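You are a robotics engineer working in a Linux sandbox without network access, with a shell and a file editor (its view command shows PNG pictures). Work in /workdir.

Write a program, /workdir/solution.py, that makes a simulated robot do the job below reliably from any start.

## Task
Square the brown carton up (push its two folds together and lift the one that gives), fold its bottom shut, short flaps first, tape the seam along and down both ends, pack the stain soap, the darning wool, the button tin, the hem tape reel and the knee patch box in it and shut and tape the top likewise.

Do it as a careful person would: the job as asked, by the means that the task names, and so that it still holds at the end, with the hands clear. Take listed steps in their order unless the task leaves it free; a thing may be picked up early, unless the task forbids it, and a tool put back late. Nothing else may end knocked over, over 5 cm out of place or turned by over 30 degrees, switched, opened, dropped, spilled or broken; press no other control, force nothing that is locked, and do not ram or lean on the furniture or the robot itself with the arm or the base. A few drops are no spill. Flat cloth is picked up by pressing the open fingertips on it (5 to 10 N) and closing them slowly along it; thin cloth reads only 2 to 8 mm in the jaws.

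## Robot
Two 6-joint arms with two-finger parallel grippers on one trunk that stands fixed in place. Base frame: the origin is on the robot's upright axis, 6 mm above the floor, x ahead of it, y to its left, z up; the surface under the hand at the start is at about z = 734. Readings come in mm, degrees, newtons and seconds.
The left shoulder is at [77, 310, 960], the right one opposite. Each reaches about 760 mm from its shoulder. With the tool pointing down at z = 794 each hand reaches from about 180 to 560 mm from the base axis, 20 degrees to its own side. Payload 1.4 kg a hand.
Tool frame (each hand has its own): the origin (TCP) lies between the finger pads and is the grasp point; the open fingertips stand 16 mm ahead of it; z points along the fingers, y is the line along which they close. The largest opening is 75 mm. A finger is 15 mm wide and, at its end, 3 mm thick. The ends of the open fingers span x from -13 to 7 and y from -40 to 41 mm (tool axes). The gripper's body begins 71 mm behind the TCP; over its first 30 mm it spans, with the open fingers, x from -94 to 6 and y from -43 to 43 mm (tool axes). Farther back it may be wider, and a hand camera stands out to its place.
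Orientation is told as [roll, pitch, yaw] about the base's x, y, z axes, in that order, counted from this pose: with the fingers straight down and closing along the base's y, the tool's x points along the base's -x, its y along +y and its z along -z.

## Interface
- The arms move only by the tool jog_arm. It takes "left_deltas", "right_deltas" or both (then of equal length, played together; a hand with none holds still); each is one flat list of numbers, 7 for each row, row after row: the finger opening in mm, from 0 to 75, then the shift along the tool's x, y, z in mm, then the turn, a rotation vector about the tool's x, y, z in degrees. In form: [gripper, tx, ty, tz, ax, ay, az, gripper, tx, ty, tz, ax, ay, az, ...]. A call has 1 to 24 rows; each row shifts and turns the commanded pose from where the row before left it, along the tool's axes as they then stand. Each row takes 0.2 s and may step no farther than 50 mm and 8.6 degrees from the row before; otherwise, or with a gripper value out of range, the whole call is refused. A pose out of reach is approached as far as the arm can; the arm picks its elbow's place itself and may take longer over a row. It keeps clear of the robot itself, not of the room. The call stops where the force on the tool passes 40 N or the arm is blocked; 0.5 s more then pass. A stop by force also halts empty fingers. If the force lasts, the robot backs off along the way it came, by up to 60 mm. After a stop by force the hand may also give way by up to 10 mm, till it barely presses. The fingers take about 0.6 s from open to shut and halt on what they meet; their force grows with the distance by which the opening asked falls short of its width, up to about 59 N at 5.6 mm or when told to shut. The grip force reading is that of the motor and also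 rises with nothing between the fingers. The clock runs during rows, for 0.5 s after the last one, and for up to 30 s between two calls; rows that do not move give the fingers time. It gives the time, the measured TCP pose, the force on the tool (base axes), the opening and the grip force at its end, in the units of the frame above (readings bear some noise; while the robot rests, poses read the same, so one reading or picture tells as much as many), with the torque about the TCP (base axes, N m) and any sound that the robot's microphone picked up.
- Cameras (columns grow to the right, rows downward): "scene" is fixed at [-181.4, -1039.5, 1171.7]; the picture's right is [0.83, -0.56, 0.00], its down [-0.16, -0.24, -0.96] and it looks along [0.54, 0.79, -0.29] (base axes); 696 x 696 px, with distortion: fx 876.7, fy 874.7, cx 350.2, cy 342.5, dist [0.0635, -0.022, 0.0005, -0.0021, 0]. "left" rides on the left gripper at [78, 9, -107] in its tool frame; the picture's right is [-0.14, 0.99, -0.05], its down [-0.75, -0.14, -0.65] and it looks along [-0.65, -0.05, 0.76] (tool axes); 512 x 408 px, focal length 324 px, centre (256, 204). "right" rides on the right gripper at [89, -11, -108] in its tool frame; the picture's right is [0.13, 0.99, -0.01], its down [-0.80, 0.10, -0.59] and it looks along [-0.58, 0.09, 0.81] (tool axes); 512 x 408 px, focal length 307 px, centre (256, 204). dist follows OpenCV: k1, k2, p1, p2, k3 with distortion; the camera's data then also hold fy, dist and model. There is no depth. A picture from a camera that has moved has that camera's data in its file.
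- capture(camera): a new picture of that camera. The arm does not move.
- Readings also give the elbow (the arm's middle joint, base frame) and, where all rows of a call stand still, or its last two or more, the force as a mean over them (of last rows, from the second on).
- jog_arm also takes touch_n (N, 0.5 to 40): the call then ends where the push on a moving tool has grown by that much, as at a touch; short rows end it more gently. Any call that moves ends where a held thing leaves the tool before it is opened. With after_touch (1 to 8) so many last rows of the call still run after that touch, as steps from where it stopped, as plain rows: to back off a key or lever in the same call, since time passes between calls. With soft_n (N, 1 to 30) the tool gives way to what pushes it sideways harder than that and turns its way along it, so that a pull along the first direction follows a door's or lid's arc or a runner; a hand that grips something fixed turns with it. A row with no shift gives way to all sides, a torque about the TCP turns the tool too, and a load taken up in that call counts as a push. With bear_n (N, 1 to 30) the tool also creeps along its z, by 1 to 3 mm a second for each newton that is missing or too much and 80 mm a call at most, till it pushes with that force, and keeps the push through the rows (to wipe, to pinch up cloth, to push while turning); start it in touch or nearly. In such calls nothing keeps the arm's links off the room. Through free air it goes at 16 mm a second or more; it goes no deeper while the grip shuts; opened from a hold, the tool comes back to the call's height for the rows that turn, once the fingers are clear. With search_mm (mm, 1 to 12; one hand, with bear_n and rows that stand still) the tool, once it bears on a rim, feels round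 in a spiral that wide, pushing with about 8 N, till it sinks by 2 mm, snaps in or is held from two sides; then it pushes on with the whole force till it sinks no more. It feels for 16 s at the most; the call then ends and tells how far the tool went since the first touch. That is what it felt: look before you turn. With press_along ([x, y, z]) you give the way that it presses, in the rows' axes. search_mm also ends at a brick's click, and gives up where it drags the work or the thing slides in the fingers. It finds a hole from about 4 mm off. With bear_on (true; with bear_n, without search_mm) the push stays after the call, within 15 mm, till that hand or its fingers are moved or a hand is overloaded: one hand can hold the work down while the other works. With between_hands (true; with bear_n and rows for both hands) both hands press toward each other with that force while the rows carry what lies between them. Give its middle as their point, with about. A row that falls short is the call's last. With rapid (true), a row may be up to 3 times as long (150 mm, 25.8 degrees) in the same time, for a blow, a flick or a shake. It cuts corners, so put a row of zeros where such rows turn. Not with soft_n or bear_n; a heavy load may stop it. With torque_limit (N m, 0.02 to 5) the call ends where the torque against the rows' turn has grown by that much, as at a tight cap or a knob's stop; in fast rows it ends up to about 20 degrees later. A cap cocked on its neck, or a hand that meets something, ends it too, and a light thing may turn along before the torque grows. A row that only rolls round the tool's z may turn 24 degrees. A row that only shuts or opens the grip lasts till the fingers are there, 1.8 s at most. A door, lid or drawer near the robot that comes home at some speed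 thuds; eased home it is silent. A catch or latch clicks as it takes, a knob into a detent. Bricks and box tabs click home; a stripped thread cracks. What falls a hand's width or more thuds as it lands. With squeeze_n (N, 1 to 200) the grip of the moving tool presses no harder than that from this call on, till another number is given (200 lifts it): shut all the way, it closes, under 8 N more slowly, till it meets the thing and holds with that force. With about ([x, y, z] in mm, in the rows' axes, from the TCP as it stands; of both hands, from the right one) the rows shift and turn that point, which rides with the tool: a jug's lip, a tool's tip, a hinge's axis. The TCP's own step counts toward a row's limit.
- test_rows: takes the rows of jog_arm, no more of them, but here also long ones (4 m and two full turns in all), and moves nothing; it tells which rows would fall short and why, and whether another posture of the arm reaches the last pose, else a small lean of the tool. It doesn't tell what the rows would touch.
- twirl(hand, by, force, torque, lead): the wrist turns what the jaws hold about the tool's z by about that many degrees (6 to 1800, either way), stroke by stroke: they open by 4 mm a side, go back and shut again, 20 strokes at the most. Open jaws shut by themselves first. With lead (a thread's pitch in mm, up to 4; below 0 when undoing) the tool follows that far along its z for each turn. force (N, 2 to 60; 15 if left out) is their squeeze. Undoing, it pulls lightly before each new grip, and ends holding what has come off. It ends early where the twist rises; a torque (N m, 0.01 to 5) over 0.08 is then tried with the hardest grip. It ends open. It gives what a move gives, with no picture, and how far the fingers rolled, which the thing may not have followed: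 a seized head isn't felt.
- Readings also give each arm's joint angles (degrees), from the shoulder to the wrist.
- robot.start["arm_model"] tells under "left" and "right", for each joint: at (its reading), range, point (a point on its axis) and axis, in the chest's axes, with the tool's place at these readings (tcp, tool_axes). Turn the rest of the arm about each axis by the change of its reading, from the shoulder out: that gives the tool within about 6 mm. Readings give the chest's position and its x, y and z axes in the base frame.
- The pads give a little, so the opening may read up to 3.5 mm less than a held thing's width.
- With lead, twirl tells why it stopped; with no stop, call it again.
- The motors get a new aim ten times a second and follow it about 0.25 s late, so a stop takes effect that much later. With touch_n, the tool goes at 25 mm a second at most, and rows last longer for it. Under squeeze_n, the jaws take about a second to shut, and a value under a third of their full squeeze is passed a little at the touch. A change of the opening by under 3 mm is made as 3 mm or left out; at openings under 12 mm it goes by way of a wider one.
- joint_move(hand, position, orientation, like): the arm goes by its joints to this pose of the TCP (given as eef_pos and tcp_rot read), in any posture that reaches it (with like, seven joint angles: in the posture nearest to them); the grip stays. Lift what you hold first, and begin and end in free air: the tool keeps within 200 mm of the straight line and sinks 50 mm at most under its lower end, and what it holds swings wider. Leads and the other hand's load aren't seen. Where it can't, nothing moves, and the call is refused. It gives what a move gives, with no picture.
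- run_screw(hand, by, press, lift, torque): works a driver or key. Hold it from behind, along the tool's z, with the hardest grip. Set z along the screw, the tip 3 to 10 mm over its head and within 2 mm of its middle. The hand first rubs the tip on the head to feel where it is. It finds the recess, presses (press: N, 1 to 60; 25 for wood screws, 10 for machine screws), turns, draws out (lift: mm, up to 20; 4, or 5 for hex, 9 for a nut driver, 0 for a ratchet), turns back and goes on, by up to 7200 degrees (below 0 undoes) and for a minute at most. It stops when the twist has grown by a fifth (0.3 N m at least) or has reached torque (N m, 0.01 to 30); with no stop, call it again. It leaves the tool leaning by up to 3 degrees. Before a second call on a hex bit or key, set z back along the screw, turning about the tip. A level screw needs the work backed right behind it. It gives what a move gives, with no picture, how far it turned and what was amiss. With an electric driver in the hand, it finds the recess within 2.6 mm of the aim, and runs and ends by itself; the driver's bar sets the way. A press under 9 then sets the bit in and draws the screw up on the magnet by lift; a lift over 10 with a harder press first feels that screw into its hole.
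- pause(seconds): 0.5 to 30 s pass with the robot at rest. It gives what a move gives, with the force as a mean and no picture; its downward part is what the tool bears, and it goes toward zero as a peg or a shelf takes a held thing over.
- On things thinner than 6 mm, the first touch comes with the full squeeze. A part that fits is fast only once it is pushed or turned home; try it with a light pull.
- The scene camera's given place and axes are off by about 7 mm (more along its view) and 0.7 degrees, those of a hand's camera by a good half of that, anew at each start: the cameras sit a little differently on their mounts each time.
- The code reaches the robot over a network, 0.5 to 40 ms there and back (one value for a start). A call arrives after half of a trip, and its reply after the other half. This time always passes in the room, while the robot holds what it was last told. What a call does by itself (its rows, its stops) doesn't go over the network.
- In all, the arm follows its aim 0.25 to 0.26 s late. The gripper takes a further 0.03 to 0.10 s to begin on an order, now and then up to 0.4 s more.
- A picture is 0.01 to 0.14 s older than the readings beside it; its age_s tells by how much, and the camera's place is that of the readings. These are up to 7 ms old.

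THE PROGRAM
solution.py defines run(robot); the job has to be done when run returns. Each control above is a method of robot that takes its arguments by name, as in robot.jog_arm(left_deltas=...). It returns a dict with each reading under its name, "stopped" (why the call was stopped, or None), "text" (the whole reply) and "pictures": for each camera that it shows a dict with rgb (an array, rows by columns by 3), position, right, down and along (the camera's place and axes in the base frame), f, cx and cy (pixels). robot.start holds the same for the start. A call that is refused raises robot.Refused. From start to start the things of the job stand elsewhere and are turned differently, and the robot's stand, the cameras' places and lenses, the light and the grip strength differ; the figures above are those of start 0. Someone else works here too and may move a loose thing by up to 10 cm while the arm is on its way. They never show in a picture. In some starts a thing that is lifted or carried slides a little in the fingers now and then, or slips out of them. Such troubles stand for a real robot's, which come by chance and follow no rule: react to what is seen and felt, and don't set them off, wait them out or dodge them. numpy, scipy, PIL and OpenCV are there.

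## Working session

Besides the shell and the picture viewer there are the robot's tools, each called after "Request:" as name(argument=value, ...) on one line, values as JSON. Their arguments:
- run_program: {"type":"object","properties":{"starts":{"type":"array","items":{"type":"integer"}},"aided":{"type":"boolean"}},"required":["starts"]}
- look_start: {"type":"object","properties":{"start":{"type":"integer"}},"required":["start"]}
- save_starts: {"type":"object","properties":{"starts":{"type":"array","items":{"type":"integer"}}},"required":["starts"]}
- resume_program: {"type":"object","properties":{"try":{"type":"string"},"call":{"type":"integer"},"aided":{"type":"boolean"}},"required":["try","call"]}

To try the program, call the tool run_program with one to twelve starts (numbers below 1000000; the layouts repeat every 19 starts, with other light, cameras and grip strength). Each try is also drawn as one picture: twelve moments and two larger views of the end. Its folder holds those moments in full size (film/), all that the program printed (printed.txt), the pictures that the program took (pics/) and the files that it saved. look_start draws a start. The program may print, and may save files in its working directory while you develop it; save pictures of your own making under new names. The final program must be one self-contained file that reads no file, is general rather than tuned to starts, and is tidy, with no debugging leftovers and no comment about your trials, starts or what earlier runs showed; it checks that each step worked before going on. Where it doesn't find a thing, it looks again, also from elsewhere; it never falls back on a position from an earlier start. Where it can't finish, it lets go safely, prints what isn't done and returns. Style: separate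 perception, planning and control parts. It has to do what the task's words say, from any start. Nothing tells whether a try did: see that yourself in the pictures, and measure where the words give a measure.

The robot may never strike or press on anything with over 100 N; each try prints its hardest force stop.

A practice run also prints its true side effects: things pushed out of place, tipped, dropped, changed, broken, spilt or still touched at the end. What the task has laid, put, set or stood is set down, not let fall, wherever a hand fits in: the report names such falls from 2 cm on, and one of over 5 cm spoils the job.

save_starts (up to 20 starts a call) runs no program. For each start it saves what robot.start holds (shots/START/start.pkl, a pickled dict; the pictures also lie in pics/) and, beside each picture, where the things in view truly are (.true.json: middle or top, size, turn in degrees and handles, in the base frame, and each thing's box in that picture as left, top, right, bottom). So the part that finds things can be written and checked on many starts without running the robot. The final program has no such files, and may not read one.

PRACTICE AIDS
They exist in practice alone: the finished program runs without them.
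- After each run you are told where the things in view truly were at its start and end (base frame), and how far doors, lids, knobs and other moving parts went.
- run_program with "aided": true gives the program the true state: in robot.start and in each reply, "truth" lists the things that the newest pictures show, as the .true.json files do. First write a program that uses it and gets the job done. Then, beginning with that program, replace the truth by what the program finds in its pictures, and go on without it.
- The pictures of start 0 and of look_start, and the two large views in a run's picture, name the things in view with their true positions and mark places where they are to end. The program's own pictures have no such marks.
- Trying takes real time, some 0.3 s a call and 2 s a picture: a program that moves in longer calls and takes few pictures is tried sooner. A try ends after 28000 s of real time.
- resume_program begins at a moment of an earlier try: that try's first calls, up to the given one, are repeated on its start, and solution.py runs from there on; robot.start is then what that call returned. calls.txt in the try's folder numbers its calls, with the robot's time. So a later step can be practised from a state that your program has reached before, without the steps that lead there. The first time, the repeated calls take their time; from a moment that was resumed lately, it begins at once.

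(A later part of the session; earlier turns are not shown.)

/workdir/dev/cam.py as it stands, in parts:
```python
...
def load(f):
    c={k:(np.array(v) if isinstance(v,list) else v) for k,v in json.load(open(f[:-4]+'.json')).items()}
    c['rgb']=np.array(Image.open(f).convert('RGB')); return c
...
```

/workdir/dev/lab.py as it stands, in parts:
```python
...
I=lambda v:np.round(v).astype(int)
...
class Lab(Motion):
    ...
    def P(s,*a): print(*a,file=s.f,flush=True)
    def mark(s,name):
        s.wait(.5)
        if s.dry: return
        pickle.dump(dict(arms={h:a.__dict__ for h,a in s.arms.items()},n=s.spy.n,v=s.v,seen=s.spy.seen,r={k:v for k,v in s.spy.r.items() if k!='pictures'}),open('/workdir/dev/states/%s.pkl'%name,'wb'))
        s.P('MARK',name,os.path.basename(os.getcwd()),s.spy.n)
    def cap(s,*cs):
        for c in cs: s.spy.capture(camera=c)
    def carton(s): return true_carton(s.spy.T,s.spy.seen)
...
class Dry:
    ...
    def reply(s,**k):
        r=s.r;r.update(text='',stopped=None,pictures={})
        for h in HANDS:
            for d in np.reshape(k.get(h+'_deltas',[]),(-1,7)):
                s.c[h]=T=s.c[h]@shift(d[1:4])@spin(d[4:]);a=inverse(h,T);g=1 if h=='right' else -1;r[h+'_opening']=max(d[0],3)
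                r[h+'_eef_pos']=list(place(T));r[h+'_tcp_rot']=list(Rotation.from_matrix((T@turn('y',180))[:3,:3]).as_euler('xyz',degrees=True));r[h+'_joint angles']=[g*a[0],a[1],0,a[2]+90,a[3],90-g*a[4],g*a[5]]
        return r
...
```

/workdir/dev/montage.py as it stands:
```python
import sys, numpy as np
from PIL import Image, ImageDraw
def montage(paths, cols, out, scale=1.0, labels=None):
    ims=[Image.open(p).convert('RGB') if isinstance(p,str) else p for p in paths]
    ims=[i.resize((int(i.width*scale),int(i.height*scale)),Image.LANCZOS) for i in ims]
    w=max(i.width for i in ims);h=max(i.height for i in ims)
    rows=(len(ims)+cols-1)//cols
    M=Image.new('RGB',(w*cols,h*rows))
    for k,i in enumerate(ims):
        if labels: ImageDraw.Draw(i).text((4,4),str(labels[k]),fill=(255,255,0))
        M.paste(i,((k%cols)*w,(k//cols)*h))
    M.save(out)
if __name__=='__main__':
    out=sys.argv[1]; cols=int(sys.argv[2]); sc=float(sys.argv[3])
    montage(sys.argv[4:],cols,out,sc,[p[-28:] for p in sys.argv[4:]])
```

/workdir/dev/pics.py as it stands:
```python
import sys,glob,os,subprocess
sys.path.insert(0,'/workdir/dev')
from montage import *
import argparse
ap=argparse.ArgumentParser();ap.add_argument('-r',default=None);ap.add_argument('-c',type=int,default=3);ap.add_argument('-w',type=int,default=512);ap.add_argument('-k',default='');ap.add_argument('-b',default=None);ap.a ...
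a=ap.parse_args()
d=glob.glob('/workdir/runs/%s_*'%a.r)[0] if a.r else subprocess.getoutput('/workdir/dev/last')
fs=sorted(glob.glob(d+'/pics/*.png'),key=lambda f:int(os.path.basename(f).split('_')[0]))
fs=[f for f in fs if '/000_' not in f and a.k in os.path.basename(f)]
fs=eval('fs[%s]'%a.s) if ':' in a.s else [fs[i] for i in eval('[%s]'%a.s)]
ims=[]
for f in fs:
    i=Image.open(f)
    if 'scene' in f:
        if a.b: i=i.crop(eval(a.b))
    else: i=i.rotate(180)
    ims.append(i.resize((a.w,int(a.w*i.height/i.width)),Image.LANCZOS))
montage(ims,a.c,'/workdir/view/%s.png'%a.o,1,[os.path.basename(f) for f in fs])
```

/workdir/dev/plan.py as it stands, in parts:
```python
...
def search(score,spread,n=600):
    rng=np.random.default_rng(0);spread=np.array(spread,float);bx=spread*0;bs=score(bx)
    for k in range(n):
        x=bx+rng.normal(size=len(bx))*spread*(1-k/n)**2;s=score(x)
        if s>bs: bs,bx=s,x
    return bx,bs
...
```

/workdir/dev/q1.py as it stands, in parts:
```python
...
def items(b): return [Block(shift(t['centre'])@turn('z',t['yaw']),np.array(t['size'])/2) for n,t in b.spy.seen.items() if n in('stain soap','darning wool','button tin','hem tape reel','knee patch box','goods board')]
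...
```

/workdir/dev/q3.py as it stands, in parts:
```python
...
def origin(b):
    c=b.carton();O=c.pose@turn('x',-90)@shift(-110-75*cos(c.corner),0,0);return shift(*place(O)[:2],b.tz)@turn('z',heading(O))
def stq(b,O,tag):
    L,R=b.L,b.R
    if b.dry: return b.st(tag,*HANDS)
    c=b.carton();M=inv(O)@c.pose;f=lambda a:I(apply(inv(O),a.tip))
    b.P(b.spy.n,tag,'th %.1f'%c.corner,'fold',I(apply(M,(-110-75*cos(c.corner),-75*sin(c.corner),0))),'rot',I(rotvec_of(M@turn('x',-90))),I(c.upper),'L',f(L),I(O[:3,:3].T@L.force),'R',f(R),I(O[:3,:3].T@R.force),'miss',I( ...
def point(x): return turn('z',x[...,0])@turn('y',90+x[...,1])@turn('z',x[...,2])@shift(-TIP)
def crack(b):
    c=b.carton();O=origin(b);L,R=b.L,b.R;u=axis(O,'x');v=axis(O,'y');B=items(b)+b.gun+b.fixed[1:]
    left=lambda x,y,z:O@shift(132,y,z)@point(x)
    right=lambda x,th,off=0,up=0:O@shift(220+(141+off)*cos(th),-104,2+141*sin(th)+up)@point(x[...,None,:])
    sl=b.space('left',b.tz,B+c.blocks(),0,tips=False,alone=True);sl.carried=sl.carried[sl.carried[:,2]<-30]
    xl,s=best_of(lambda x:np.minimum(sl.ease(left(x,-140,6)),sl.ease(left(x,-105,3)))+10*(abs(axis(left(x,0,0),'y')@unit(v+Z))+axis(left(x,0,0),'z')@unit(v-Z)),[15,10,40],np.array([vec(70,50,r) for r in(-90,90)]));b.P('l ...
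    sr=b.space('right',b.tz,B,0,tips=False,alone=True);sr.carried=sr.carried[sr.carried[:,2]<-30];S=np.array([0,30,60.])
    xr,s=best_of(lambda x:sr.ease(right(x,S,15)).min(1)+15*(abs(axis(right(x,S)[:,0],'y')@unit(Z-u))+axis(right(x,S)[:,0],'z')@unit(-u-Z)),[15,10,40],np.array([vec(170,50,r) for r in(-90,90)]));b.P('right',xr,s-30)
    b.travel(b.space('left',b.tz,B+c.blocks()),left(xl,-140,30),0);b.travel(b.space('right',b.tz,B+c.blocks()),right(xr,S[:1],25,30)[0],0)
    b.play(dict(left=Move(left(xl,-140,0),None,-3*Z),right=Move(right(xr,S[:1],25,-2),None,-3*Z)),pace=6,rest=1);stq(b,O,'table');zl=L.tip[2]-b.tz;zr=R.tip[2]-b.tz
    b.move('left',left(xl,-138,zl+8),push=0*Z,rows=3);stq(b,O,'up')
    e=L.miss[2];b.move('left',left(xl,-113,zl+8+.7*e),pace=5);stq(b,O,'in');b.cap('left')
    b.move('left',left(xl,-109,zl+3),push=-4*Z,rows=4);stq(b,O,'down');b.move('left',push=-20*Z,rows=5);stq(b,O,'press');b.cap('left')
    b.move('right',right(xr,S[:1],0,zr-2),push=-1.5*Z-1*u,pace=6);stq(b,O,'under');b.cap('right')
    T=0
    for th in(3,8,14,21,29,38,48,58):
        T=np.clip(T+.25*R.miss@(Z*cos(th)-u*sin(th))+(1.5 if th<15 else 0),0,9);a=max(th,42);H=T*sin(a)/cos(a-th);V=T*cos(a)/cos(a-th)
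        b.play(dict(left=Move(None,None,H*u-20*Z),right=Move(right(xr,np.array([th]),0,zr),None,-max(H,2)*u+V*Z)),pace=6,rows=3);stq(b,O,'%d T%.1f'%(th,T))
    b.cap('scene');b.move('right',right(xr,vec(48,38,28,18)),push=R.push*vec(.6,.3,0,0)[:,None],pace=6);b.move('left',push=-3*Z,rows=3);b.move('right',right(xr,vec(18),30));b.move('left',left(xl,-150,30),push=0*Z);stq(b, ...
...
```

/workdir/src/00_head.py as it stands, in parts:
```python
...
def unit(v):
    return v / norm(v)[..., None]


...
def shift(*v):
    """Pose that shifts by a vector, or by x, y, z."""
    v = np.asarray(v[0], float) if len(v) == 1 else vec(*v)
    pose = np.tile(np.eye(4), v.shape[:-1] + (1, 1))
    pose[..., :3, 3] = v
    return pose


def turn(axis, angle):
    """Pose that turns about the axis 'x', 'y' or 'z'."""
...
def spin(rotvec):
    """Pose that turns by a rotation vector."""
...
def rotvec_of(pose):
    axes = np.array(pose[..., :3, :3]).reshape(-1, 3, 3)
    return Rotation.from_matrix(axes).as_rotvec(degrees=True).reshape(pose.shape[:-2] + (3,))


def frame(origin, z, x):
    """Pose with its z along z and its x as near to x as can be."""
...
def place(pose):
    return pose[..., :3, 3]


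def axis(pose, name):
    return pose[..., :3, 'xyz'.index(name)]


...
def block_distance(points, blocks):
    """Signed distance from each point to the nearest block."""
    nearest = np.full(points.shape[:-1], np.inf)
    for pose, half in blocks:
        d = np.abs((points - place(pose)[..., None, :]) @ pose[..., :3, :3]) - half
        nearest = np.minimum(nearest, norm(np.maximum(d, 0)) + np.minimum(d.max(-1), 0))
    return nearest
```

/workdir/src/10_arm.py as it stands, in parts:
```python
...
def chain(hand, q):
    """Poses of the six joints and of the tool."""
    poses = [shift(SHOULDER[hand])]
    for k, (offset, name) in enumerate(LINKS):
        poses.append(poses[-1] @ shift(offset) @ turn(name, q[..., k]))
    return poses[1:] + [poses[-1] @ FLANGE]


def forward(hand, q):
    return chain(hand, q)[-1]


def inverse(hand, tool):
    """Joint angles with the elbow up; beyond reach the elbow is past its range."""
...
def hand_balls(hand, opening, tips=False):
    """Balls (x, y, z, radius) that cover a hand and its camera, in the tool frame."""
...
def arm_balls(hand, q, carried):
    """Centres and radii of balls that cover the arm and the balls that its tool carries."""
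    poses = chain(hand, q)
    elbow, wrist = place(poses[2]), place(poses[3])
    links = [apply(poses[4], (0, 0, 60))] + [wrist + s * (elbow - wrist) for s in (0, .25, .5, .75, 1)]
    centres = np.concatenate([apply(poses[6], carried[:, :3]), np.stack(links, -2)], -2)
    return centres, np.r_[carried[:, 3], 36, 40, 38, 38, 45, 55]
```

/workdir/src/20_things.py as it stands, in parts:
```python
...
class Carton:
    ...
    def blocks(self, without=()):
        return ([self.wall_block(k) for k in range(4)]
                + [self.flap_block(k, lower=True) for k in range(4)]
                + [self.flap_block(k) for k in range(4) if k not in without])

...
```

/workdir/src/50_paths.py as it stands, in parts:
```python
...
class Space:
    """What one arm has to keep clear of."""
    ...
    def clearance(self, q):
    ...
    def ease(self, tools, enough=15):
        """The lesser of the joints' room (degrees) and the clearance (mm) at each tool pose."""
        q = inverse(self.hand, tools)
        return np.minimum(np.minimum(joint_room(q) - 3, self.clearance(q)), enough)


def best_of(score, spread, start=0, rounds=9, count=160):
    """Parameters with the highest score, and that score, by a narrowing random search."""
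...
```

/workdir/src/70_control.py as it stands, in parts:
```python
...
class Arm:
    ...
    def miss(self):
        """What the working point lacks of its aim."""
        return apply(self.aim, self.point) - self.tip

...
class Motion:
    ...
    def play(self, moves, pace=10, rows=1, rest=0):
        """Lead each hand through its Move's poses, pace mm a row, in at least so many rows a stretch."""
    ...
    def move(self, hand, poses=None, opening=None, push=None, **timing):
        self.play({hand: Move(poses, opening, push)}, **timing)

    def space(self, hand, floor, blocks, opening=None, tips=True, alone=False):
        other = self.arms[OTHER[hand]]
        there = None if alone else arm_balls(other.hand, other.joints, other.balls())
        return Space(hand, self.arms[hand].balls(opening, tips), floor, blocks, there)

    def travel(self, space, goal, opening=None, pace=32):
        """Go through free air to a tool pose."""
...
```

```bash
cd /workdir; python3 - <<'E'
s=open('dev/q3.py').read()
i=s.index('def crack')
s=s[:i]+'''def gunblocks(G): return [Block(G@shift(-93.5,-17.2,0),vec(60,10,17)),Block(G@shift(68,0,0),vec(86,63,29))]
def crack(b,G=70):
    c=b.carton();O=origin(b);L,R=b.L,b.R;u=axis(O,'x');v=axis(O,'y');B=items(b)+gunblocks(b.gun[0].pose)+b.fixed[1:]
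    left=lambda x,y,z:O@shift(132,y,z)@point(x);outer=TIP-Y*G/2
    right=lambda x,th,off=0,up=0:O@shift(220+147*cos(th)+off,-108,1.5+147*sin(th)+up)@turn('y',x[...,None,0])@frame(0*Z,-Z,-Y)@turn('y',x[...,None,1])@shift(-outer)
    sl=b.space('left',b.tz,B+c.blocks(),0,tips=False,alone=True);sl.carried=sl.carried[sl.carried[:,2]<-30]
    xl,s=best_of(lambda x:np.minimum(sl.ease(left(x,-140,6)),sl.ease(left(x,-105,3)))+10*(abs(axis(left(x,0,0),'y')@unit(v+Z))+axis(left(x,0,0),'z')@unit(v-Z)),[15,10,40],np.array([vec(70,50,r) for r in(-90,90)]));b.P('left',xl,s-20)
    sr=b.space('right',b.tz,B,G,tips=False,alone=True);sr.carried=sr.carried[sr.carried[:,2]<-30];S=np.array([0,30,60.])
    xr,s=best_of(lambda x:sr.ease(right(x,S,12),10).min(1)-.3*abs(x[:,0]-40)-.2*abs(x[:,1]),[10,10],vec(35,0));b.P('right',xr,s)
    b.travel(b.space('left',b.tz,B+c.blocks()),left(xl,-140,30),0);b.travel(b.space('right',b.tz,B+c.blocks()),right(xr,S[:1],12,30)[0],G);R.point=outer
    b.play(dict(left=Move(left(xl,-140,0),None,-3*Z),right=Move(right(xr,S[:1],12,-2),None,-3*Z)),pace=6,rest=1);stq(b,O,'table');zl=L.tip[2]-b.tz;zr=R.tip[2]-b.tz-1.5
    b.move('left',left(xl,-138,zl+8),push=0*Z,rows=3);stq(b,O,'up')
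    e=L.miss[2];b.move('left',left(xl,-113,zl+8+.7*e),pace=5);stq(b,O,'in');b.cap('left')
    b.move('left',left(xl,-109,zl+3),push=-4*Z,rows=4);stq(b,O,'down');b.move('left',push=-20*Z,rows=5);stq(b,O,'press');b.cap('left')
    b.move('right',right(xr,S[:1],-3,zr),push=-1*Z-1*u,pace=6);stq(b,O,'touch')
    b.play(dict(left=Move(None,None,4*u-20*Z),right=Move(right(xr,S[:1],-6,zr),None,-7*u-Z)),rows=4);stq(b,O,'under');b.cap('right')
    T=0
    for th in(3,8,14,21,29,38,48,58):
        T=np.clip(T+.25*R.miss@(Z*cos(th)-u*sin(th))+(1.5 if th<15 else 0),0,9);a=max(th,55);H=max(T*sin(a)/cos(a-th),7*(th<10));V=(T-H*sin(th))/cos(th)
        b.play(dict(left=Move(None,None,.6*H*u-20*Z),right=Move(right(xr,np.array([th]),-6,zr),None,-H*u+V*Z)),pace=6,rows=3);stq(b,O,'%d T%.1f'%(th,T))
    b.cap('scene');b.move('right',right(xr,vec(48,38,28,18),-6),push=R.push*vec(.6,.3,0,0)[:,None],pace=6);b.move('left',push=-3*Z,rows=3);b.move('right',right(xr,vec(18),30,10));b.move('left',left(xl,-150,30),push=0*Z);stq(b,O,'rest');R.point=TIP;b.mark('cracked')
def run(robot):
    b=Lab(robot);crack(b)
'''
open('dev/q3.py','w').write(s)
E
python3 dev/lab.py q3 7 | cut -c1-150
```

```text
left [90.1 45.  90.1] 14.999996727398184
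right [40.  -0.4] 9.914927432181594
6 table L [ 357 -150  748] q [-71  70 -33  36  43  23] R [ 398 -396  748] q [-26  54  -8  65  35 -35]
7 up L [ 359 -150  733] q [-71  72 -34  35  42  24] R [ 398 -396  748] q [-26  54  -8  65  35 -35]
8 in L [ 384 -149  736] q [-68  74 -37  34  42  27] R [ 398 -396  748] q [-26  54  -8  65  35 -35]
10 down L [ 388 -149  728] q [-68  75 -38  34  42  28] R [ 398 -396  748] q [-26  54  -8  65  35 -35]
11 press L [ 388 -149  728] q [-68  75 -38  34  42  28] R [ 398 -396  748] q [-26  54  -8  65  35 -35]
13 touch L [ 388 -149  728] q [-68  75 -38  34  42  28] R [ 397 -381  728] q [-24  55  -5  59  35 -32]
14 under L [ 388 -149  728] q [-68  75 -38  34  42  28] R [ 397 -378  728] q [-24  55  -4  59  36 -32]
16 3 T0.0 L [ 388 -149  728] q [-68  75 -38  34  42  28] R [ 397 -377  736] q [-24  54  -4  60  36 -32]
17 8 T0.0 L [ 388 -149  728] q [-68  75 -38  34  42  28] R [ 397 -376  748] q [-24  52  -4  61  36 -32]
18 14 T0.0 L [ 388 -149  728] q [-68  75 -38  34  42  28] R [ 397 -373  763] q [-23  50  -4  63  36 -31]
19 21 T0.0 L [ 388 -149  728] q [-68  75 -38  34  42  28] R [ 397 -368  781] q [-23  47  -3  65  36 -31]
20 29 T0.0 L [ 388 -149  728] q [-68  75 -38  34  42  28] R [ 396 -359  799] q [-22  44  -3  67  36 -29]
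21 38 T0.0 L [ 388 -149  728] q [-68  75 -38  34  42  28] R [ 396 -347  818] q [-20  41  -2  68  37 -27]
22 48 T0.0 L [ 388 -149  728] q [-68  75 -38  34  42  28] R [ 395 -329  837] q [-17  37  -1  68  37 -24]
23 58 T0.0 L [ 388 -149  728] q [-68  75 -38  34  42  28] R [ 395 -309  853] q [-15  34   1  68  38 -21]
28 rest L [ 347 -150  778] q [-72  66 -32  41  43  22] R [ 398 -406  805] q [-27  49 -13  76  34 -36]
```

Request:
run_program(starts=[7], aided=true)

```text
start 7: the program crashed; ended at 11 s after 2 calls; force stops 0; side effects: none; picture: runs/043_start7/film.png
truly, at the start (base frame, mm): brown carton middle [497.0, -123.0, 749.0], turned -88.0 degrees; stain soap middle [374.0, 167.0, 768.0], turned 13.0 degrees; brown carton inside top [452.0, -125.0, 826.0], turned -88.0 degrees; darning wool middle [472.0, 114.0, 774.0], turned 96.0 degrees; button tin middle [396.0, 86.0, 767.0], turned 166.0 degrees; hem tape reel middle [459.0, 180.0, 768.0], turned -138.0 degrees; knee patch box middle [573.0, 154.0, 765.0], turned 73.0 degrees; brown carton left bottom flap middle [411.0, -91.0, 756.0], turned to 0.0 degrees (shut 90.0, open 0.0); brown carton front bottom flap middle [408.0, -126.0, 749.0], turned to 0.0 degrees (shut 90.0, open 0.0); brown carton left wall middle [495.0, -88.0, 756.0], turned to 2.0 degrees (shut 90.0, open 0.0); brown carton back bottom flap middle [413.0, -276.0, 759.0], turned to 0.0 degrees (shut 90.0, open 0.0); brown carton right bottom flap middle [418.0, -311.0, 752.0], turned to -0.0 degrees (shut 90.0, open 0.0); brown carton back wall middle [502.0, -273.0, 759.0], turned to 178.0 degrees (shut 90.0, open 0.0); brown carton left top flap middle [580.0, -85.0, 756.0], turned to 0.0 degrees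 (shut 90.0, open 0.0); brown carton front top flap middle [585.0, -120.0, 749.0], turned to 0.0 degrees (shut 90.0, open 0.0); brown carton right wall middle [503.0, -308.0, 752.0], turned to 2.0 degrees (shut 90.0, open 0.0)
truly, at the end (base frame, mm): brown carton middle [497.0, -123.0, 749.0], turned -88.0 degrees; stain soap middle [374.0, 167.0, 768.0], turned 13.0 degrees; brown carton inside top [452.0, -125.0, 826.0], turned -88.0 degrees; darning wool middle [472.0, 114.0, 774.0], turned 96.0 degrees; button tin middle [396.0, 86.0, 767.0], turned 166.0 degrees; hem tape reel middle [459.0, 180.0, 768.0], turned -138.0 degrees; knee patch box middle [573.0, 154.0, 765.0], turned 73.0 degrees; brown carton left bottom flap middle [411.0, -91.0, 756.0], turned to 0.0 degrees (shut 90.0, open 0.0); brown carton front bottom flap middle [408.0, -126.0, 749.0], turned to 0.0 degrees (shut 90.0, open 0.0); brown carton left wall middle [495.0, -88.0, 756.0], turned to 2.0 degrees (shut 90.0, open 0.0); brown carton back bottom flap middle [413.0, -276.0, 759.0], turned to 0.0 degrees (shut 90.0, open 0.0); brown carton right bottom flap middle [418.0, -311.0, 752.0], turned to -0.0 degrees (shut 90.0, open 0.0); brown carton back wall middle [502.0, -273.0, 759.0], turned to 178.0 degrees (shut 90.0, open 0.0); brown carton left top flap middle [580.0, -85.0, 756.0], turned to 0.0 degrees (shut 90.0, open 0.0); brown carton front top flap middle [585.0, -120.0, 749.0], turned to 0.0 degrees (shut 90.0, open 0.0); brown carton right wall middle [503.0, -308.0, 752.0], turned to 2.0 degrees (shut 90.0, open 0.0)
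truly, parts that move: brown carton left bottom flap turns from 90 (shut) to 0 (open) degrees: 0 at the start, 0 to 0 on the way, 0 at the end; brown carton front bottom flap turns from 90 (shut) to 0 (open) degrees: 0 at the start, 0 to 0 on the way, 0 at the end; brown carton left wall turns from 90 (shut) to 0 (open) degrees: 2 at the start, 2 to 2 on the way, 2 at the end; brown carton back bottom flap turns from 90 (shut) to 0 (open) degrees: 0 at the start, 0 to 0 on the way, 0 at the end; brown carton right bottom flap turns from 90 (shut) to 0 (open) degrees: -0 at the start, -0 to -0 on the way, -0 at the end; brown carton back wall turns from 90 (shut) to 0 (open) degrees: 178 at the start, 178 to 178 on the way, 178 at the end; brown carton left top flap turns from 90 (shut) to 0 (open) degrees: 0 at the start, 0 to 0 on the way, 0 at the end; brown carton front top flap turns from 90 (shut) to 0 (open) degrees: 0 at the start, 0 to 0 on the way, 0 at the end
Traceback (most recent call last):
  File "/workdir/dev/q3.py", line 32, in run
    b=Lab(robot);crack(b)
                 ~~~~~^^^
  File "/workdir/dev/q3.py", line 19, in crack
    b.travel(b.space('left',b.tz,B+c.blocks()),left(xl,-140,30),0);b.travel(b.space('right',b.tz,B+c.blocks()),right(xr,S[:1],12,30)[0],G);R.point=outer
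    ~~~~~~~~^^^^^^^^^^^^^^^^^^^^^^^^^^^^^^^^^^^^^^^^^^^^^^^^^^^^^^
  File "/workdir/src/70_control.py", line 153, in travel
    self.move(hand, forward(hand, np.array(way)), opening, pace=40, rest=1)
    ~~~~~~~~~^^^^^^^^^^^^^^^^^^^^^^^^^^^^^^^^^^^^^^^^^^^^^^^^^^^^^^^^^^^^^^
  File "/workdir/src/70_control.py", line 135, in move
    self.play({hand: Move(poses, opening, push)}, **timing)
    ~~~~~~~~~^^^^^^^^^^^^^^^^^^^^^^^^^^^^^^^^^^^^^^^^^^^^^^
  File "/workdir/src/70_control.py", line 132, in play
    raise Trouble(f"a move was cut short ({reply['stopped'] or 'out of reach'})")
lab.Trouble: a move was cut short (out of reach)
```

```bash
cd /workdir; cat $(dev/last)/log.txt; python3 dev/pics.py
```

```text
left [90.1 45.  90.1] 14.999996727398184
right [40.  -0.4] 9.914927432181594
  # 2 ["left hand out of reach, approached as far as the arm can: row 13 (row 13: the arm would meet the robot's body; short by 9.0 mm and 2.0 degrees)"]Traceback (most recent call last):
  File "/workdir/dev/pics.py", line 18, in <module>
    montage(ims,a.c,'/workdir/view/%s.png'%a.o,1,[os.path.basename(f) for f in fs])
    ~~~~~~~^^^^^^^^^^^^^^^^^^^^^^^^^^^^^^^^^^^^^^^^^^^^^^^^^^^^^^^^^^^^^^^^^^^^^^^^
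  File "/workdir/dev/montage.py", line 6, in montage
    w=max(i.width for i in ims);h=max(i.height for i in ims)
ValueError: max() iterable argument is empty
```

View /workdir/view/a.png

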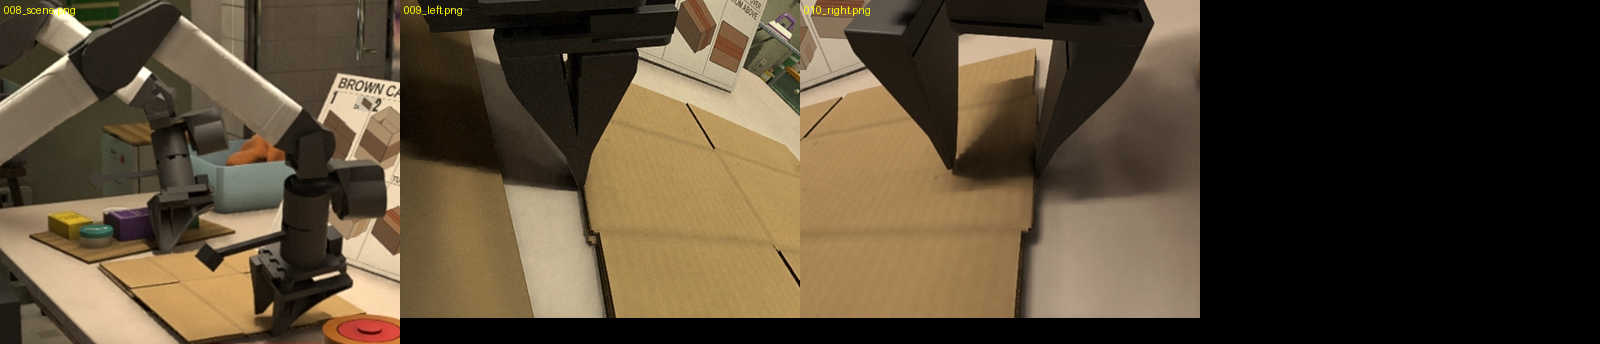

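```bash
cd /workdir; ls runs/043_start7; cat runs/043_start7/calls.txt | cut -c1-300; grep -l "robot's body" runs/*/log.txt runs/*/printed.txt 2>/dev/null; cat > /tmp/a.py <<'E'
import sys; sys.path.insert(0,'/workdir/dev')
from q3 import *
class D(Dry):
    def jog_arm(s,**k):
        if 'left_deltas' in k:
            d=np.reshape(k['left_deltas'],(-1,7));print(len(d))
            T=s.c['left']
            for i,r in enumerate(d):
                T=T@shift(r[1:4])@spin(r[4:]);q=inverse('left',T);c,rad=arm_balls('left',q,hand_balls('left',0));g=block_distance(c,[STAND])-rad
                if len(d)<24 and i>8: print(i+1,I(q),[I(place(p)) for p in chain('left',q)[2:5]],I(place(T)),g.argmin()-len(g),I(g.min()))
            if len(d)<24: sys.exit()
        return s.reply(**k)
run(D(7))
E
python3 /tmp/a.py
```

```text
calls.txt
film
film.png
log.txt
pics
printed.txt
solution.py
1 8.1 s jog_arm
2 11.2 s jog_arm
runs/021_start7/log.txt
runs/022_start7/log.txt
runs/043_start7/log.txt
24
24
24
15
10 [-73  65 -30  35  42  21] [array([ 136,   52, 1071]), array([ 204, -173,  979]), array([ 211, -198,  910])] [ 330 -162  790] -10 25
11 [-73  66 -32  36  43  23] [array([ 138,   51, 1069]), array([ 209, -174,  981]), array([ 216, -198,  912])] [ 337 -158  795] -10 30
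12 [-72  66 -33  39  44  24] [array([ 142,   51, 1066]), array([ 216, -174,  981]), array([ 223, -195,  910])] [ 343 -149  796] -10 33
13 [-71  67 -34  41  45  24] [array([ 144,   51, 1064]), array([ 221, -174,  980]), array([ 227, -194,  909])] [ 347 -143  797] -10 36
14 [-71  67 -34  42  45  24] [array([ 145,   51, 1062]), array([ 223, -174,  980]), array([ 229, -193,  908])] [ 349 -139  797] -10 37
15 [-71  67 -34  42  45  24] [array([ 145,   51, 1062]), array([ 223, -174,  980]), array([ 229, -193,  908])] [ 349 -139  797] -10 37
```

View /workdir/runs/043_start7/film.png

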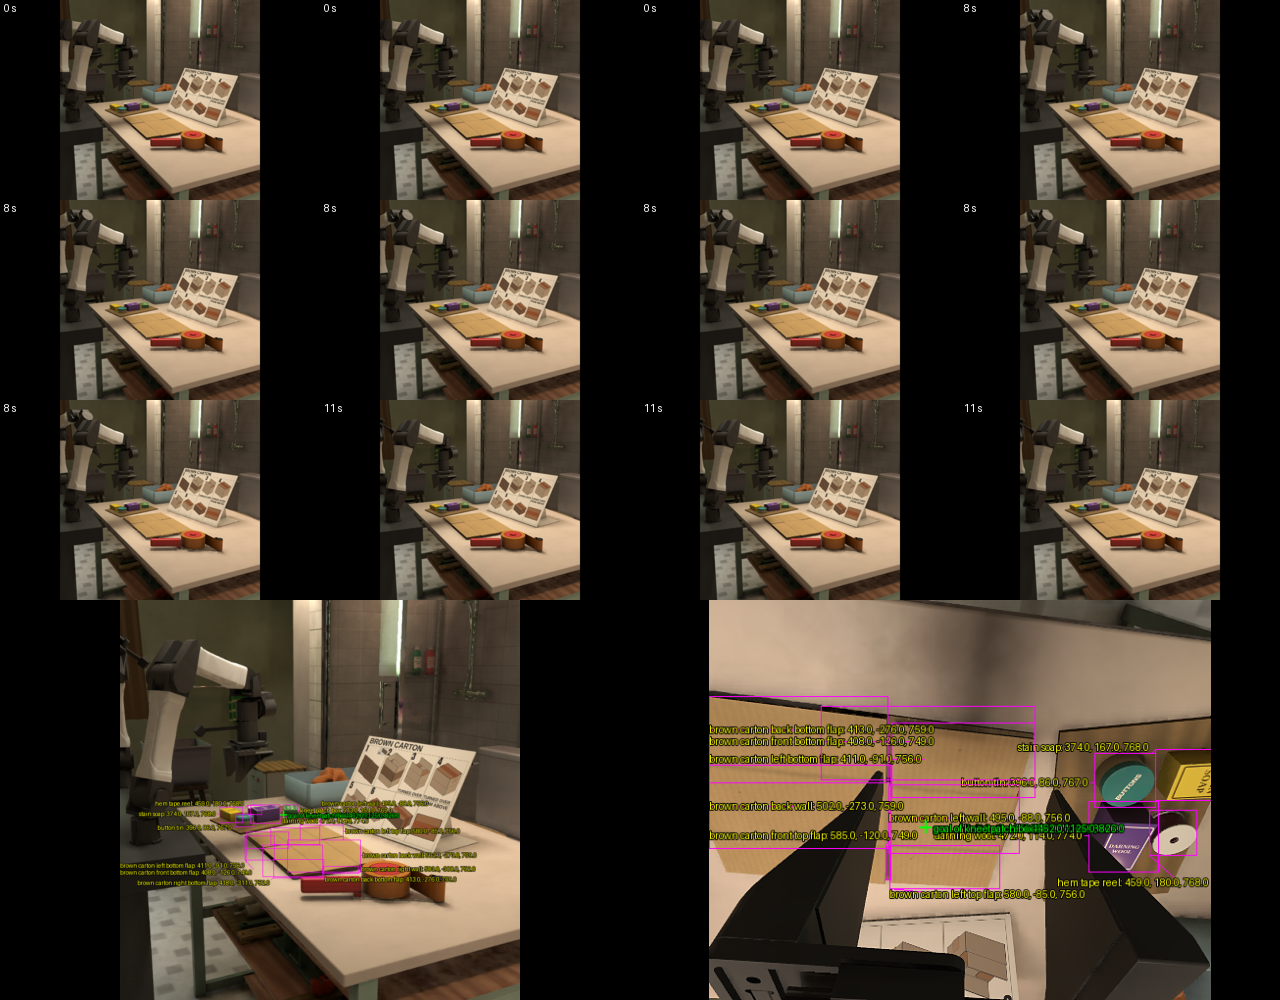

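```bash
cd /workdir; sed -i 's/if len(d)<24 and i>8/s.i=getattr(s,"i",0)+1\n                if s.i%6==1/' /tmp/a.py; python3 /tmp/a.py; grep "robot's body" runs/02[12]*/log.txt | cut -c1-200; cat dev/s2.py | head -20
```

```text
24
1 [31  7 -3 84  0 32] [array([ 103,  326, 1222]), array([ 316,  456, 1265]), array([ 317,  457, 1191])] [ 277  460 1024] -27 203
7 [ 8  4 -6 79  4 33] [array([ 100,  305, 1223]), array([ 341,  338, 1290]), array([ 357,  340, 1217])] [ 351  374 1049] -27 265
13 [-19   3  -9  74   7  34] [array([  92,  289, 1224]), array([ 316,  209, 1309]), array([ 342,  200, 1240])] [ 383  234 1077] -7 301
19 [-47   2 -12  69  11  34] [array([  79,  280, 1224]), array([ 237,  112, 1327]), array([ 264,   84, 1265])] [ 341   83 1111] -27 301
24
1 [-74   0 -15  63  14  34] [array([  66,  279, 1224]), array([ 128,   66, 1345]), array([ 142,   19, 1290])] [ 226  -36 1150] -27 297
7 [-87   3 -19  60  13  36] [array([  62,  267, 1224]), array([  74,   48, 1348]), array([  78,   -5, 1297])] [ 146  -88 1162] -27 306
13 [-99   8 -34  54   6  44] [array([  51,  242, 1221]), array([  20,   50, 1381]), array([  10,  -15, 1347])] [  38 -149 1242] -1 306
19 [-99  16 -33  53   4  37] [array([  46,  210, 1214]), array([  12,   -4, 1343]), array([   3,  -63, 1300])] [  24 -180 1175] -1 299
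24
1 [-97  31 -29  53   1  23] [array([  42,  145, 1186]), array([  13, -101, 1236]), array([   8, -143, 1175])] [  20 -206 1015] -27 163
7 [-95  40 -27  52   1  15] [array([  43,  110, 1161]), array([  20, -141, 1161]), array([  18, -171, 1094])] [  31 -202  925] -27 73
13 [-91  46 -30  42  25  21] [array([  56,   89, 1142]), array([  51, -163, 1132]), array([  51, -202, 1070])] [ 134 -246  925] -27 70
19 [-86  53 -32  30  51  26] [array([  75,   69, 1119]), array([  90, -180, 1088]), array([  93, -227, 1030])] [ 236 -244  936] -14 77
15
1 [-83  57 -33  24  64  28] [array([  88,   59, 1102]), array([ 118, -187, 1056]), array([ 123, -235, 1000])] [ 282 -222  934] -14 63
7 [-75  64 -29  33  44  21] [array([ 128,   52, 1076]), array([ 190, -174,  984]), array([ 198, -201,  915])] [ 321 -170  799] -10 23
13 [-71  67 -34  41  45  24] [array([ 144,   51, 1064]), array([ 221, -174,  980]), array([ 227, -194,  909])] [ 347 -143  797] -10 36
runs/021_start7/log.txt:  # 34 ["left hand out of reach, approached as far as the arm can: row 19 (row 19: the arm would meet the robot's body; short by 4.0 mm and 1.0 degrees)"]
runs/021_start7/log.txt:  # 36 ["left hand out of reach, approached as far as the arm can: row 3 (row 3: the arm would meet the robot's body; short by 22.0 mm and 4.0 degrees)"]
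runs/022_start7/log.txt:right hand would fall short: row 1 (row 1: the arm would meet the robot's body; short by 20.0 mm and 9.0 degrees; no clear posture reaches the last pose from here; it does with
from e6 import *
def gr2(t,flip,x=-55):
    return V(x,-17.2,-5),tool(V(cs(t)[1],0,-cs(t)[0]),X if flip else -X)
def rng(p,d,gr):
    ok=[be for be in range(-60,91,5) if margin('right',*gunpose(p,d,be,gr)[:2])>3]
    return '%3d..%3d'%(ok[0],ok[-1]) if ok else '        '
for c in(V(500,-200,0),):
  for t in(45,60):
    for psi in range(0,360,20):
        d=rz(psi)@X;gr=gr2(t,0)
        print(t,'%3d'%psi,' || '.join(' | '.join(rng(p,d,gr) for p in(c-125*d+(top-45)*Z,c-125*d+(top+15)*Z,c+125*d+(top+15)*Z,c+125*d+(top-50)*Z)) for top in(927,850)))
```

```bash
cd /workdir; cat > dev/m1.py <<'E'
from lab import *
import re
def run(robot):
    b=Lab(robot);b.travel(b.space('right',900,[]),forward('right',vec(-60,-10,10,70,0,0)));out=[];rng=np.random.default_rng(1)
    for i in range(150):
        q=vec(0,rng.uniform(-60,75),rng.uniform(-60,60),rng.uniform(-20,85),rng.uniform(-60,60),rng.uniform(-80,80));Q=np.tile(q,(24,1));q0=inverse('left',b.L.command)
        Q[4:,0]=np.linspace(-45,-130,20) if q[1]>-25 else np.linspace(20,130,20);Q[:4]=np.linspace(q0,Q[4],6)[1:5]
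        if Space('left',hand_balls('left',75),0,[]).clearance(Q).min()<10: continue
        T=np.r_[[b.L.command],forward('left',Q)];d=inv(T[:-1])@T[1:]
        try: r=robot.test_rows(left_deltas=[float(x) for x in np.c_[np.full(24,75),place(d),rotvec_of(d)].ravel()])
        except robot.Refused as e: continue
        out.append((Q,r['text']))
    pickle.dump(out,open('/workdir/dev/states/body.pkl','wb'))
E
dev/use m1
```

```text
(no output)
```

Request:
run_program(starts=[7], aided=true)

```text
start 7: the program ran to its end; ended at 5 s after 107 calls; force stops 0; side effects: none; picture: runs/044_start7/film.png
truly, at the start (base frame, mm): brown carton middle [497.0, -123.0, 749.0], turned -88.0 degrees; stain soap middle [374.0, 167.0, 768.0], turned 13.0 degrees; brown carton inside top [452.0, -125.0, 826.0], turned -88.0 degrees; darning wool middle [472.0, 114.0, 774.0], turned 96.0 degrees; button tin middle [396.0, 86.0, 767.0], turned 166.0 degrees; hem tape reel middle [459.0, 180.0, 768.0], turned -138.0 degrees; knee patch box middle [573.0, 154.0, 765.0], turned 73.0 degrees; brown carton left bottom flap middle [411.0, -91.0, 756.0], turned to 0.0 degrees (shut 90.0, open 0.0); brown carton front bottom flap middle [408.0, -126.0, 749.0], turned to 0.0 degrees (shut 90.0, open 0.0); brown carton left wall middle [495.0, -88.0, 756.0], turned to 2.0 degrees (shut 90.0, open 0.0); brown carton back bottom flap middle [413.0, -276.0, 759.0], turned to 0.0 degrees (shut 90.0, open 0.0); brown carton right bottom flap middle [418.0, -311.0, 752.0], turned to -0.0 degrees (shut 90.0, open 0.0); brown carton back wall middle [502.0, -273.0, 759.0], turned to 178.0 degrees (shut 90.0, open 0.0); brown carton left top flap middle [580.0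, -85.0, 756.0], turned to 0.0 degrees (shut 90.0, open 0.0); brown carton front top flap middle [585.0, -120.0, 749.0], turned to 0.0 degrees (shut 90.0, open 0.0); brown carton right wall middle [503.0, -308.0, 752.0], turned to 2.0 degrees (shut 90.0, open 0.0)
truly, at the end (base frame, mm): brown carton middle [497.0, -123.0, 749.0], turned -88.0 degrees; stain soap middle [374.0, 167.0, 768.0], turned 13.0 degrees; brown carton inside top [452.0, -125.0, 826.0], turned -88.0 degrees; darning wool middle [472.0, 114.0, 774.0], turned 96.0 degrees; button tin middle [396.0, 86.0, 767.0], turned 166.0 degrees; hem tape reel middle [459.0, 180.0, 768.0], turned -138.0 degrees; knee patch box middle [573.0, 154.0, 765.0], turned 73.0 degrees; brown carton right bottom flap middle [418.0, -311.0, 752.0], turned to -0.0 degrees (shut 90.0, open 0.0); red tape gun middle [508.0, -522.0, 777.0], turned -21.0 degrees; brown carton back bottom flap middle [413.0, -276.0, 759.0], turned to 0.0 degrees (shut 90.0, open 0.0)
truly, parts that move: brown carton left bottom flap turns from 90 (shut) to 0 (open) degrees: 0 at the start, 0 to 0 on the way, 0 at the end; brown carton front bottom flap turns from 90 (shut) to 0 (open) degrees: 0 at the start, 0 to 0 on the way, 0 at the end; brown carton left wall turns from 90 (shut) to 0 (open) degrees: 2 at the start, 2 to 2 on the way, 2 at the end; brown carton back bottom flap turns from 90 (shut) to 0 (open) degrees: 0 at the start, 0 to 0 on the way, 0 at the end; brown carton right bottom flap turns from 90 (shut) to 0 (open) degrees: -0 at the start, -0 to -0 on the way, -0 at the end; brown carton back wall turns from 90 (shut) to 0 (open) degrees: 178 at the start, 178 to 178 on the way, 178 at the end; brown carton left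 top flap turns from 90 (shut) to 0 (open) degrees: 0 at the start, 0 to 0 on the way, 0 at the end; brown carton front top flap turns from 90 (shut) to 0 (open) degrees: 0 at the start, 0 to 0 on the way, 0 at the end
```

```bash
cd /workdir; cat > /tmp/a.py <<'E'
import sys,re; sys.path.insert(0,'/workdir/dev')
from lab import *
out=pickle.load(open('/workdir/dev/states/body.pkl','rb'));print(len(out));import collections
print(collections.Counter(re.sub(r'[\d.]+','N',t)[:60] for Q,t in out).most_common(4))
n=0
for Q,t in out:
    m=re.search(r"\(row (\d+): ([^;]*)",t)
    if m and n<28:
        n+=1;q=Q[int(m[1])-1];c=chain('left',q);print(m[2][-14:],I(q),*[I(place(c[k])) for k in(2,3,6)])
E
python3 /tmp/a.py
```

```text
106
[('left hand would fall short: row N, N, N, N, N, N, N, N, N, N', 48), ('every row is in reach', 23), ('left hand would fall short: row N, N, N, N, N, N, N, N (row ', 13), ('left hand would fall short: row N, N, N, N, N, N, N, N, N (r', 9)]
e robot's body [-81  -3  39  23   6 -76] [  61  293 1224] [  98   64 1126] [ 92 -54 911]
e robot's body [-72   1 -44  22 -36 -38] [  68  276 1224] [ 111  143 1434] [  59  -78 1469]
 the other arm [-85  41 -26  31  58  74] [  76  106 1158] [  97 -145 1153] [ 266 -211 1053]
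e robot's body [-94  10 -46  45  33  18] [  55  236 1220] [  43   75 1414] [ 131 -129 1340]
 the other arm [-76  64 -55  36  -5 -70] [ 121   50 1076] [ 180 -194 1099] [ 164 -361  924]
e robot's body [-90   9   1  59 -42  51] [  60  240 1221] [  61  -12 1237] [ -25  -65 1022]
m this posture [-45 -23 -59  48  26  54] [   1  359 1203] [ -17  377 1454] [ 189  321 1549]
e robot's body [-126  -22  -34   47   37   74] [ 106  364 1205] [  55  293 1442] [  58   68 1458]
 the other arm [-85  29 -31  61 -35  53] [  72  152 1191] [  92  -91 1256] [  35 -191 1044]
 the other arm [-67  33 -39  22 -59 -38] [ 124  148 1181] [ 215  -72 1263] [ 117 -244 1191]
e robot's body [-85  -3 -47  46 -14  36] [  60  294 1224] [  70  185 1451] [  74  -59 1432]
e robot's body [-99  28  -8  71  16  50] [  38  157 1193] [   0  -91 1165] [ 82 -71 941]
e robot's body [-108  -14    5    1   60  -41] [  73  341 1216] [   2  119 1312] [  69  -97 1305]
m this posture [ 20 -25 -51   7  32  32] [ -27  268 1199] [ -29  268 1451] [  35  404 1628]
m this posture [ 20 -43 -15  24  20  -7] [ -89  246 1154] [ -13  273 1393] [ 174  396 1484]
e robot's body [-85 -10 -47   1 -26 -30] [  58  327 1220] [  65  245 1458] [ -15   86 1614]
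e robot's body [-108  -18    9   82   33   47] [  78  358 1211] [   8  135 1307] [ 111   74 1110]
m this posture [ 20 -50  -1   2 -44   1] [-110  238 1131] [  -9  275 1359] [ 182  222 1476]
e robot's body [-76  46 -25  61   3 -56] [ 110   96 1143] [ 169 -147 1110] [ 144 -162  867]
 the other arm [-76  39 -37  21 -32  55] [ 104  119 1165] [ 162 -121 1218] [ 155 -334 1104]
e robot's body [-94 -18 -13  79 -36  78] [  65  363 1211] [  51  184 1388] [ -22   39 1208]
e robot's body [-85   8 -58  32  57 -34] [  65  243 1221] [  74  132 1448] [ 214  -45 1471]
 the other arm [-81  41  -7   2  49 -77] [  91  109 1159] [ 129 -124 1071] [ 251 -275  936]
e robot's body [-108  -19   60    8   42   17] [  80  363 1210] [  12  149 1095] [ 98  23 925]
e robot's body [-90   0 -15  30 -45 -44] [  60  279 1224] [  61   58 1346] [ -77 -100 1271]
e robot's body [-99  16 -13  63  13  58] [  46  209 1214] [   9  -36 1264] [  70 -119 1046]
e robot's body [-90  23 -56   0  21  11] [  61  179 1204] [  61    7 1389] [ 130 -205 1478]
 the other arm [-72  37 -27  -6 -54 -52] [ 116  131 1171] [ 194 -109 1188] [  90 -290 1151]
```

```bash
cd /workdir; cat > /tmp/a.py <<'E'
import sys,re; sys.path.insert(0,'/workdir/dev')
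from lab import *
out=pickle.load(open('/workdir/dev/states/body.pkl','rb'));bad=[];ok=[];oth=[]
for Q,t in out:
    m=re.search(r"\(row (\d+): ([^;]*)",t);k=int(m[1])-1 if m else 24
    ok+=list(Q[:k])
    if m and 'body' in m[2]: bad.append(Q[k])
    elif m and 'other arm' in m[2]: oth.append(Q[k])
    elif m: print(I(Q[k]),k,m[2][:70])
bad,ok,oth=map(np.array,(bad,ok,oth));H=hand_balls('left',75,True)
for xm in(-30,-15,0,15,30,45):
  print(xm,end=': ')
  for hy in(0,20,40,60,90):
    B=[Block(shift(xm-50,0,1000),vec(50,hy,900))]
    f=lambda q:(lambda c,r:(block_distance(c,B)-r).min(-1))(*arm_balls('left',q,H))
    print(hy,I(np.percentile(f(bad),[10,50,90])),I(f(ok).min()),end=' | ')
  print()
B=[Block(shift(-50,0,1000),vec(50,30,900))];print(np.sort(I(f(bad))))
for q in bad[f(bad)>50]: print(I(q),I(place(forward('left',q))),I(Space('left',H,0,[]).clearance(q)))
sp=Space('left',H,0,[],arm_balls('right',vec(-60,-10,10,70,0,0),hand_balls('right',75)));print(I(sp.clearance(oth)))
E
python3 /tmp/a.py
```

```text
[-45 -23 -59  48  26  54] 4 the arm can't take that pose from this posture
[ 20 -25 -51   7  32  32] 4 the arm can't take that pose from this posture
[ 20 -43 -15  24  20  -7] 4 the arm can't take that pose from this posture
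[ 20 -50  -1   2 -44   1] 4 the arm can't take that pose from this posture
[ 20 -44 -17 -10  12 -38] 4 the arm can't take that pose from this posture
[ 23 -40 -40  82  24 -14] 3 the arm can't take that pose from this posture
[ 20 -42 -14  16  45 -13] 4 the arm can't take that pose from this posture
[ 23 -29 -46   7  45  25] 3 the arm can't take that pose from this posture
[ 23 -39 -42   9  32   9] 3 the arm can't take that pose from this posture
[ 20 -28 -56  61  54 -44] 4 the arm can't take that pose from this posture
[ 20 -38 -18 -11  18 -21] 4 the arm can't take that pose from this posture
[ 20 -39 -36  10  13  54] 4 the arm can't take that pose from this posture
[ 20 -45  -7  -8   5  20] 4 the arm can't take that pose from this posture
-30: 0 [ 0 15 82] -14 | 20 [-7  6 72] -33 | 40 [-15   0  65] -36 | 60 [-23  -1  55] -44 | 90 [-35  -3  51] -60 | 
-15: 0 [-9  6 73] -8 | 20 [-17  -6  59] -20 | 40 [-24 -13  50] -28 | 60 [-31 -16  46] -39 | 90 [-44 -17  36] -53 | 
0: 0 [-18  -2  62] -9 | 20 [-29 -15  48] -18 | 40 [-32 -24  36] -38 | 60 [-40 -29  32] -40 | 90 [-52 -31  21] -50 | 
15: 0 [-20  -6  53] -19 | 20 [-36 -20  39] -27 | 40 [-44 -33  23] -38 | 60 [-50 -39  18] -55 | 90 [-59 -46   6] -55 | 
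30: 0 [-25  -8  49] -29 | 20 [-40 -25  30] -39 | 40 [-54 -37  17] -46 | 60 [-59 -51   4] -58 | 90 [-65 -55  -3] -70 | 
45: 0 [-27 -11  42] -35 | 20 [-45 -27  27] -46 | 40 [-60 -44  11] -54 | 60 [-69 -51  -3] -63 | 90 [-76 -59 -17] -83 | 
[-41 -40 -32 -32 -32 -30 -30 -30 -30 -29 -28 -28 -28 -28 -27 -27 -24 -24 -24 -24 -23 -23 -22 -22 -22 -21 -21 -21 -19 -17 -16 -16 -14 -14  -7  -6  -5  -1   0   1  14  21  30  31  33  40  41  48  54
  54  73 196]
[-76  46 -25  61   3 -56] [ 144 -162  867] -11
[-45 -12  53  65  58 -48] [221 312 926] 63
[-94 -10 -46  35  36  63] [ 171   47 1503] 305
[-81  49 -32  69  25 -48] [ 174 -144  879] -3
[ -1  26   5 -19  -2  39 -33  -7  14  21   1  48 -28 -26  -5  61 -24  -2]
```

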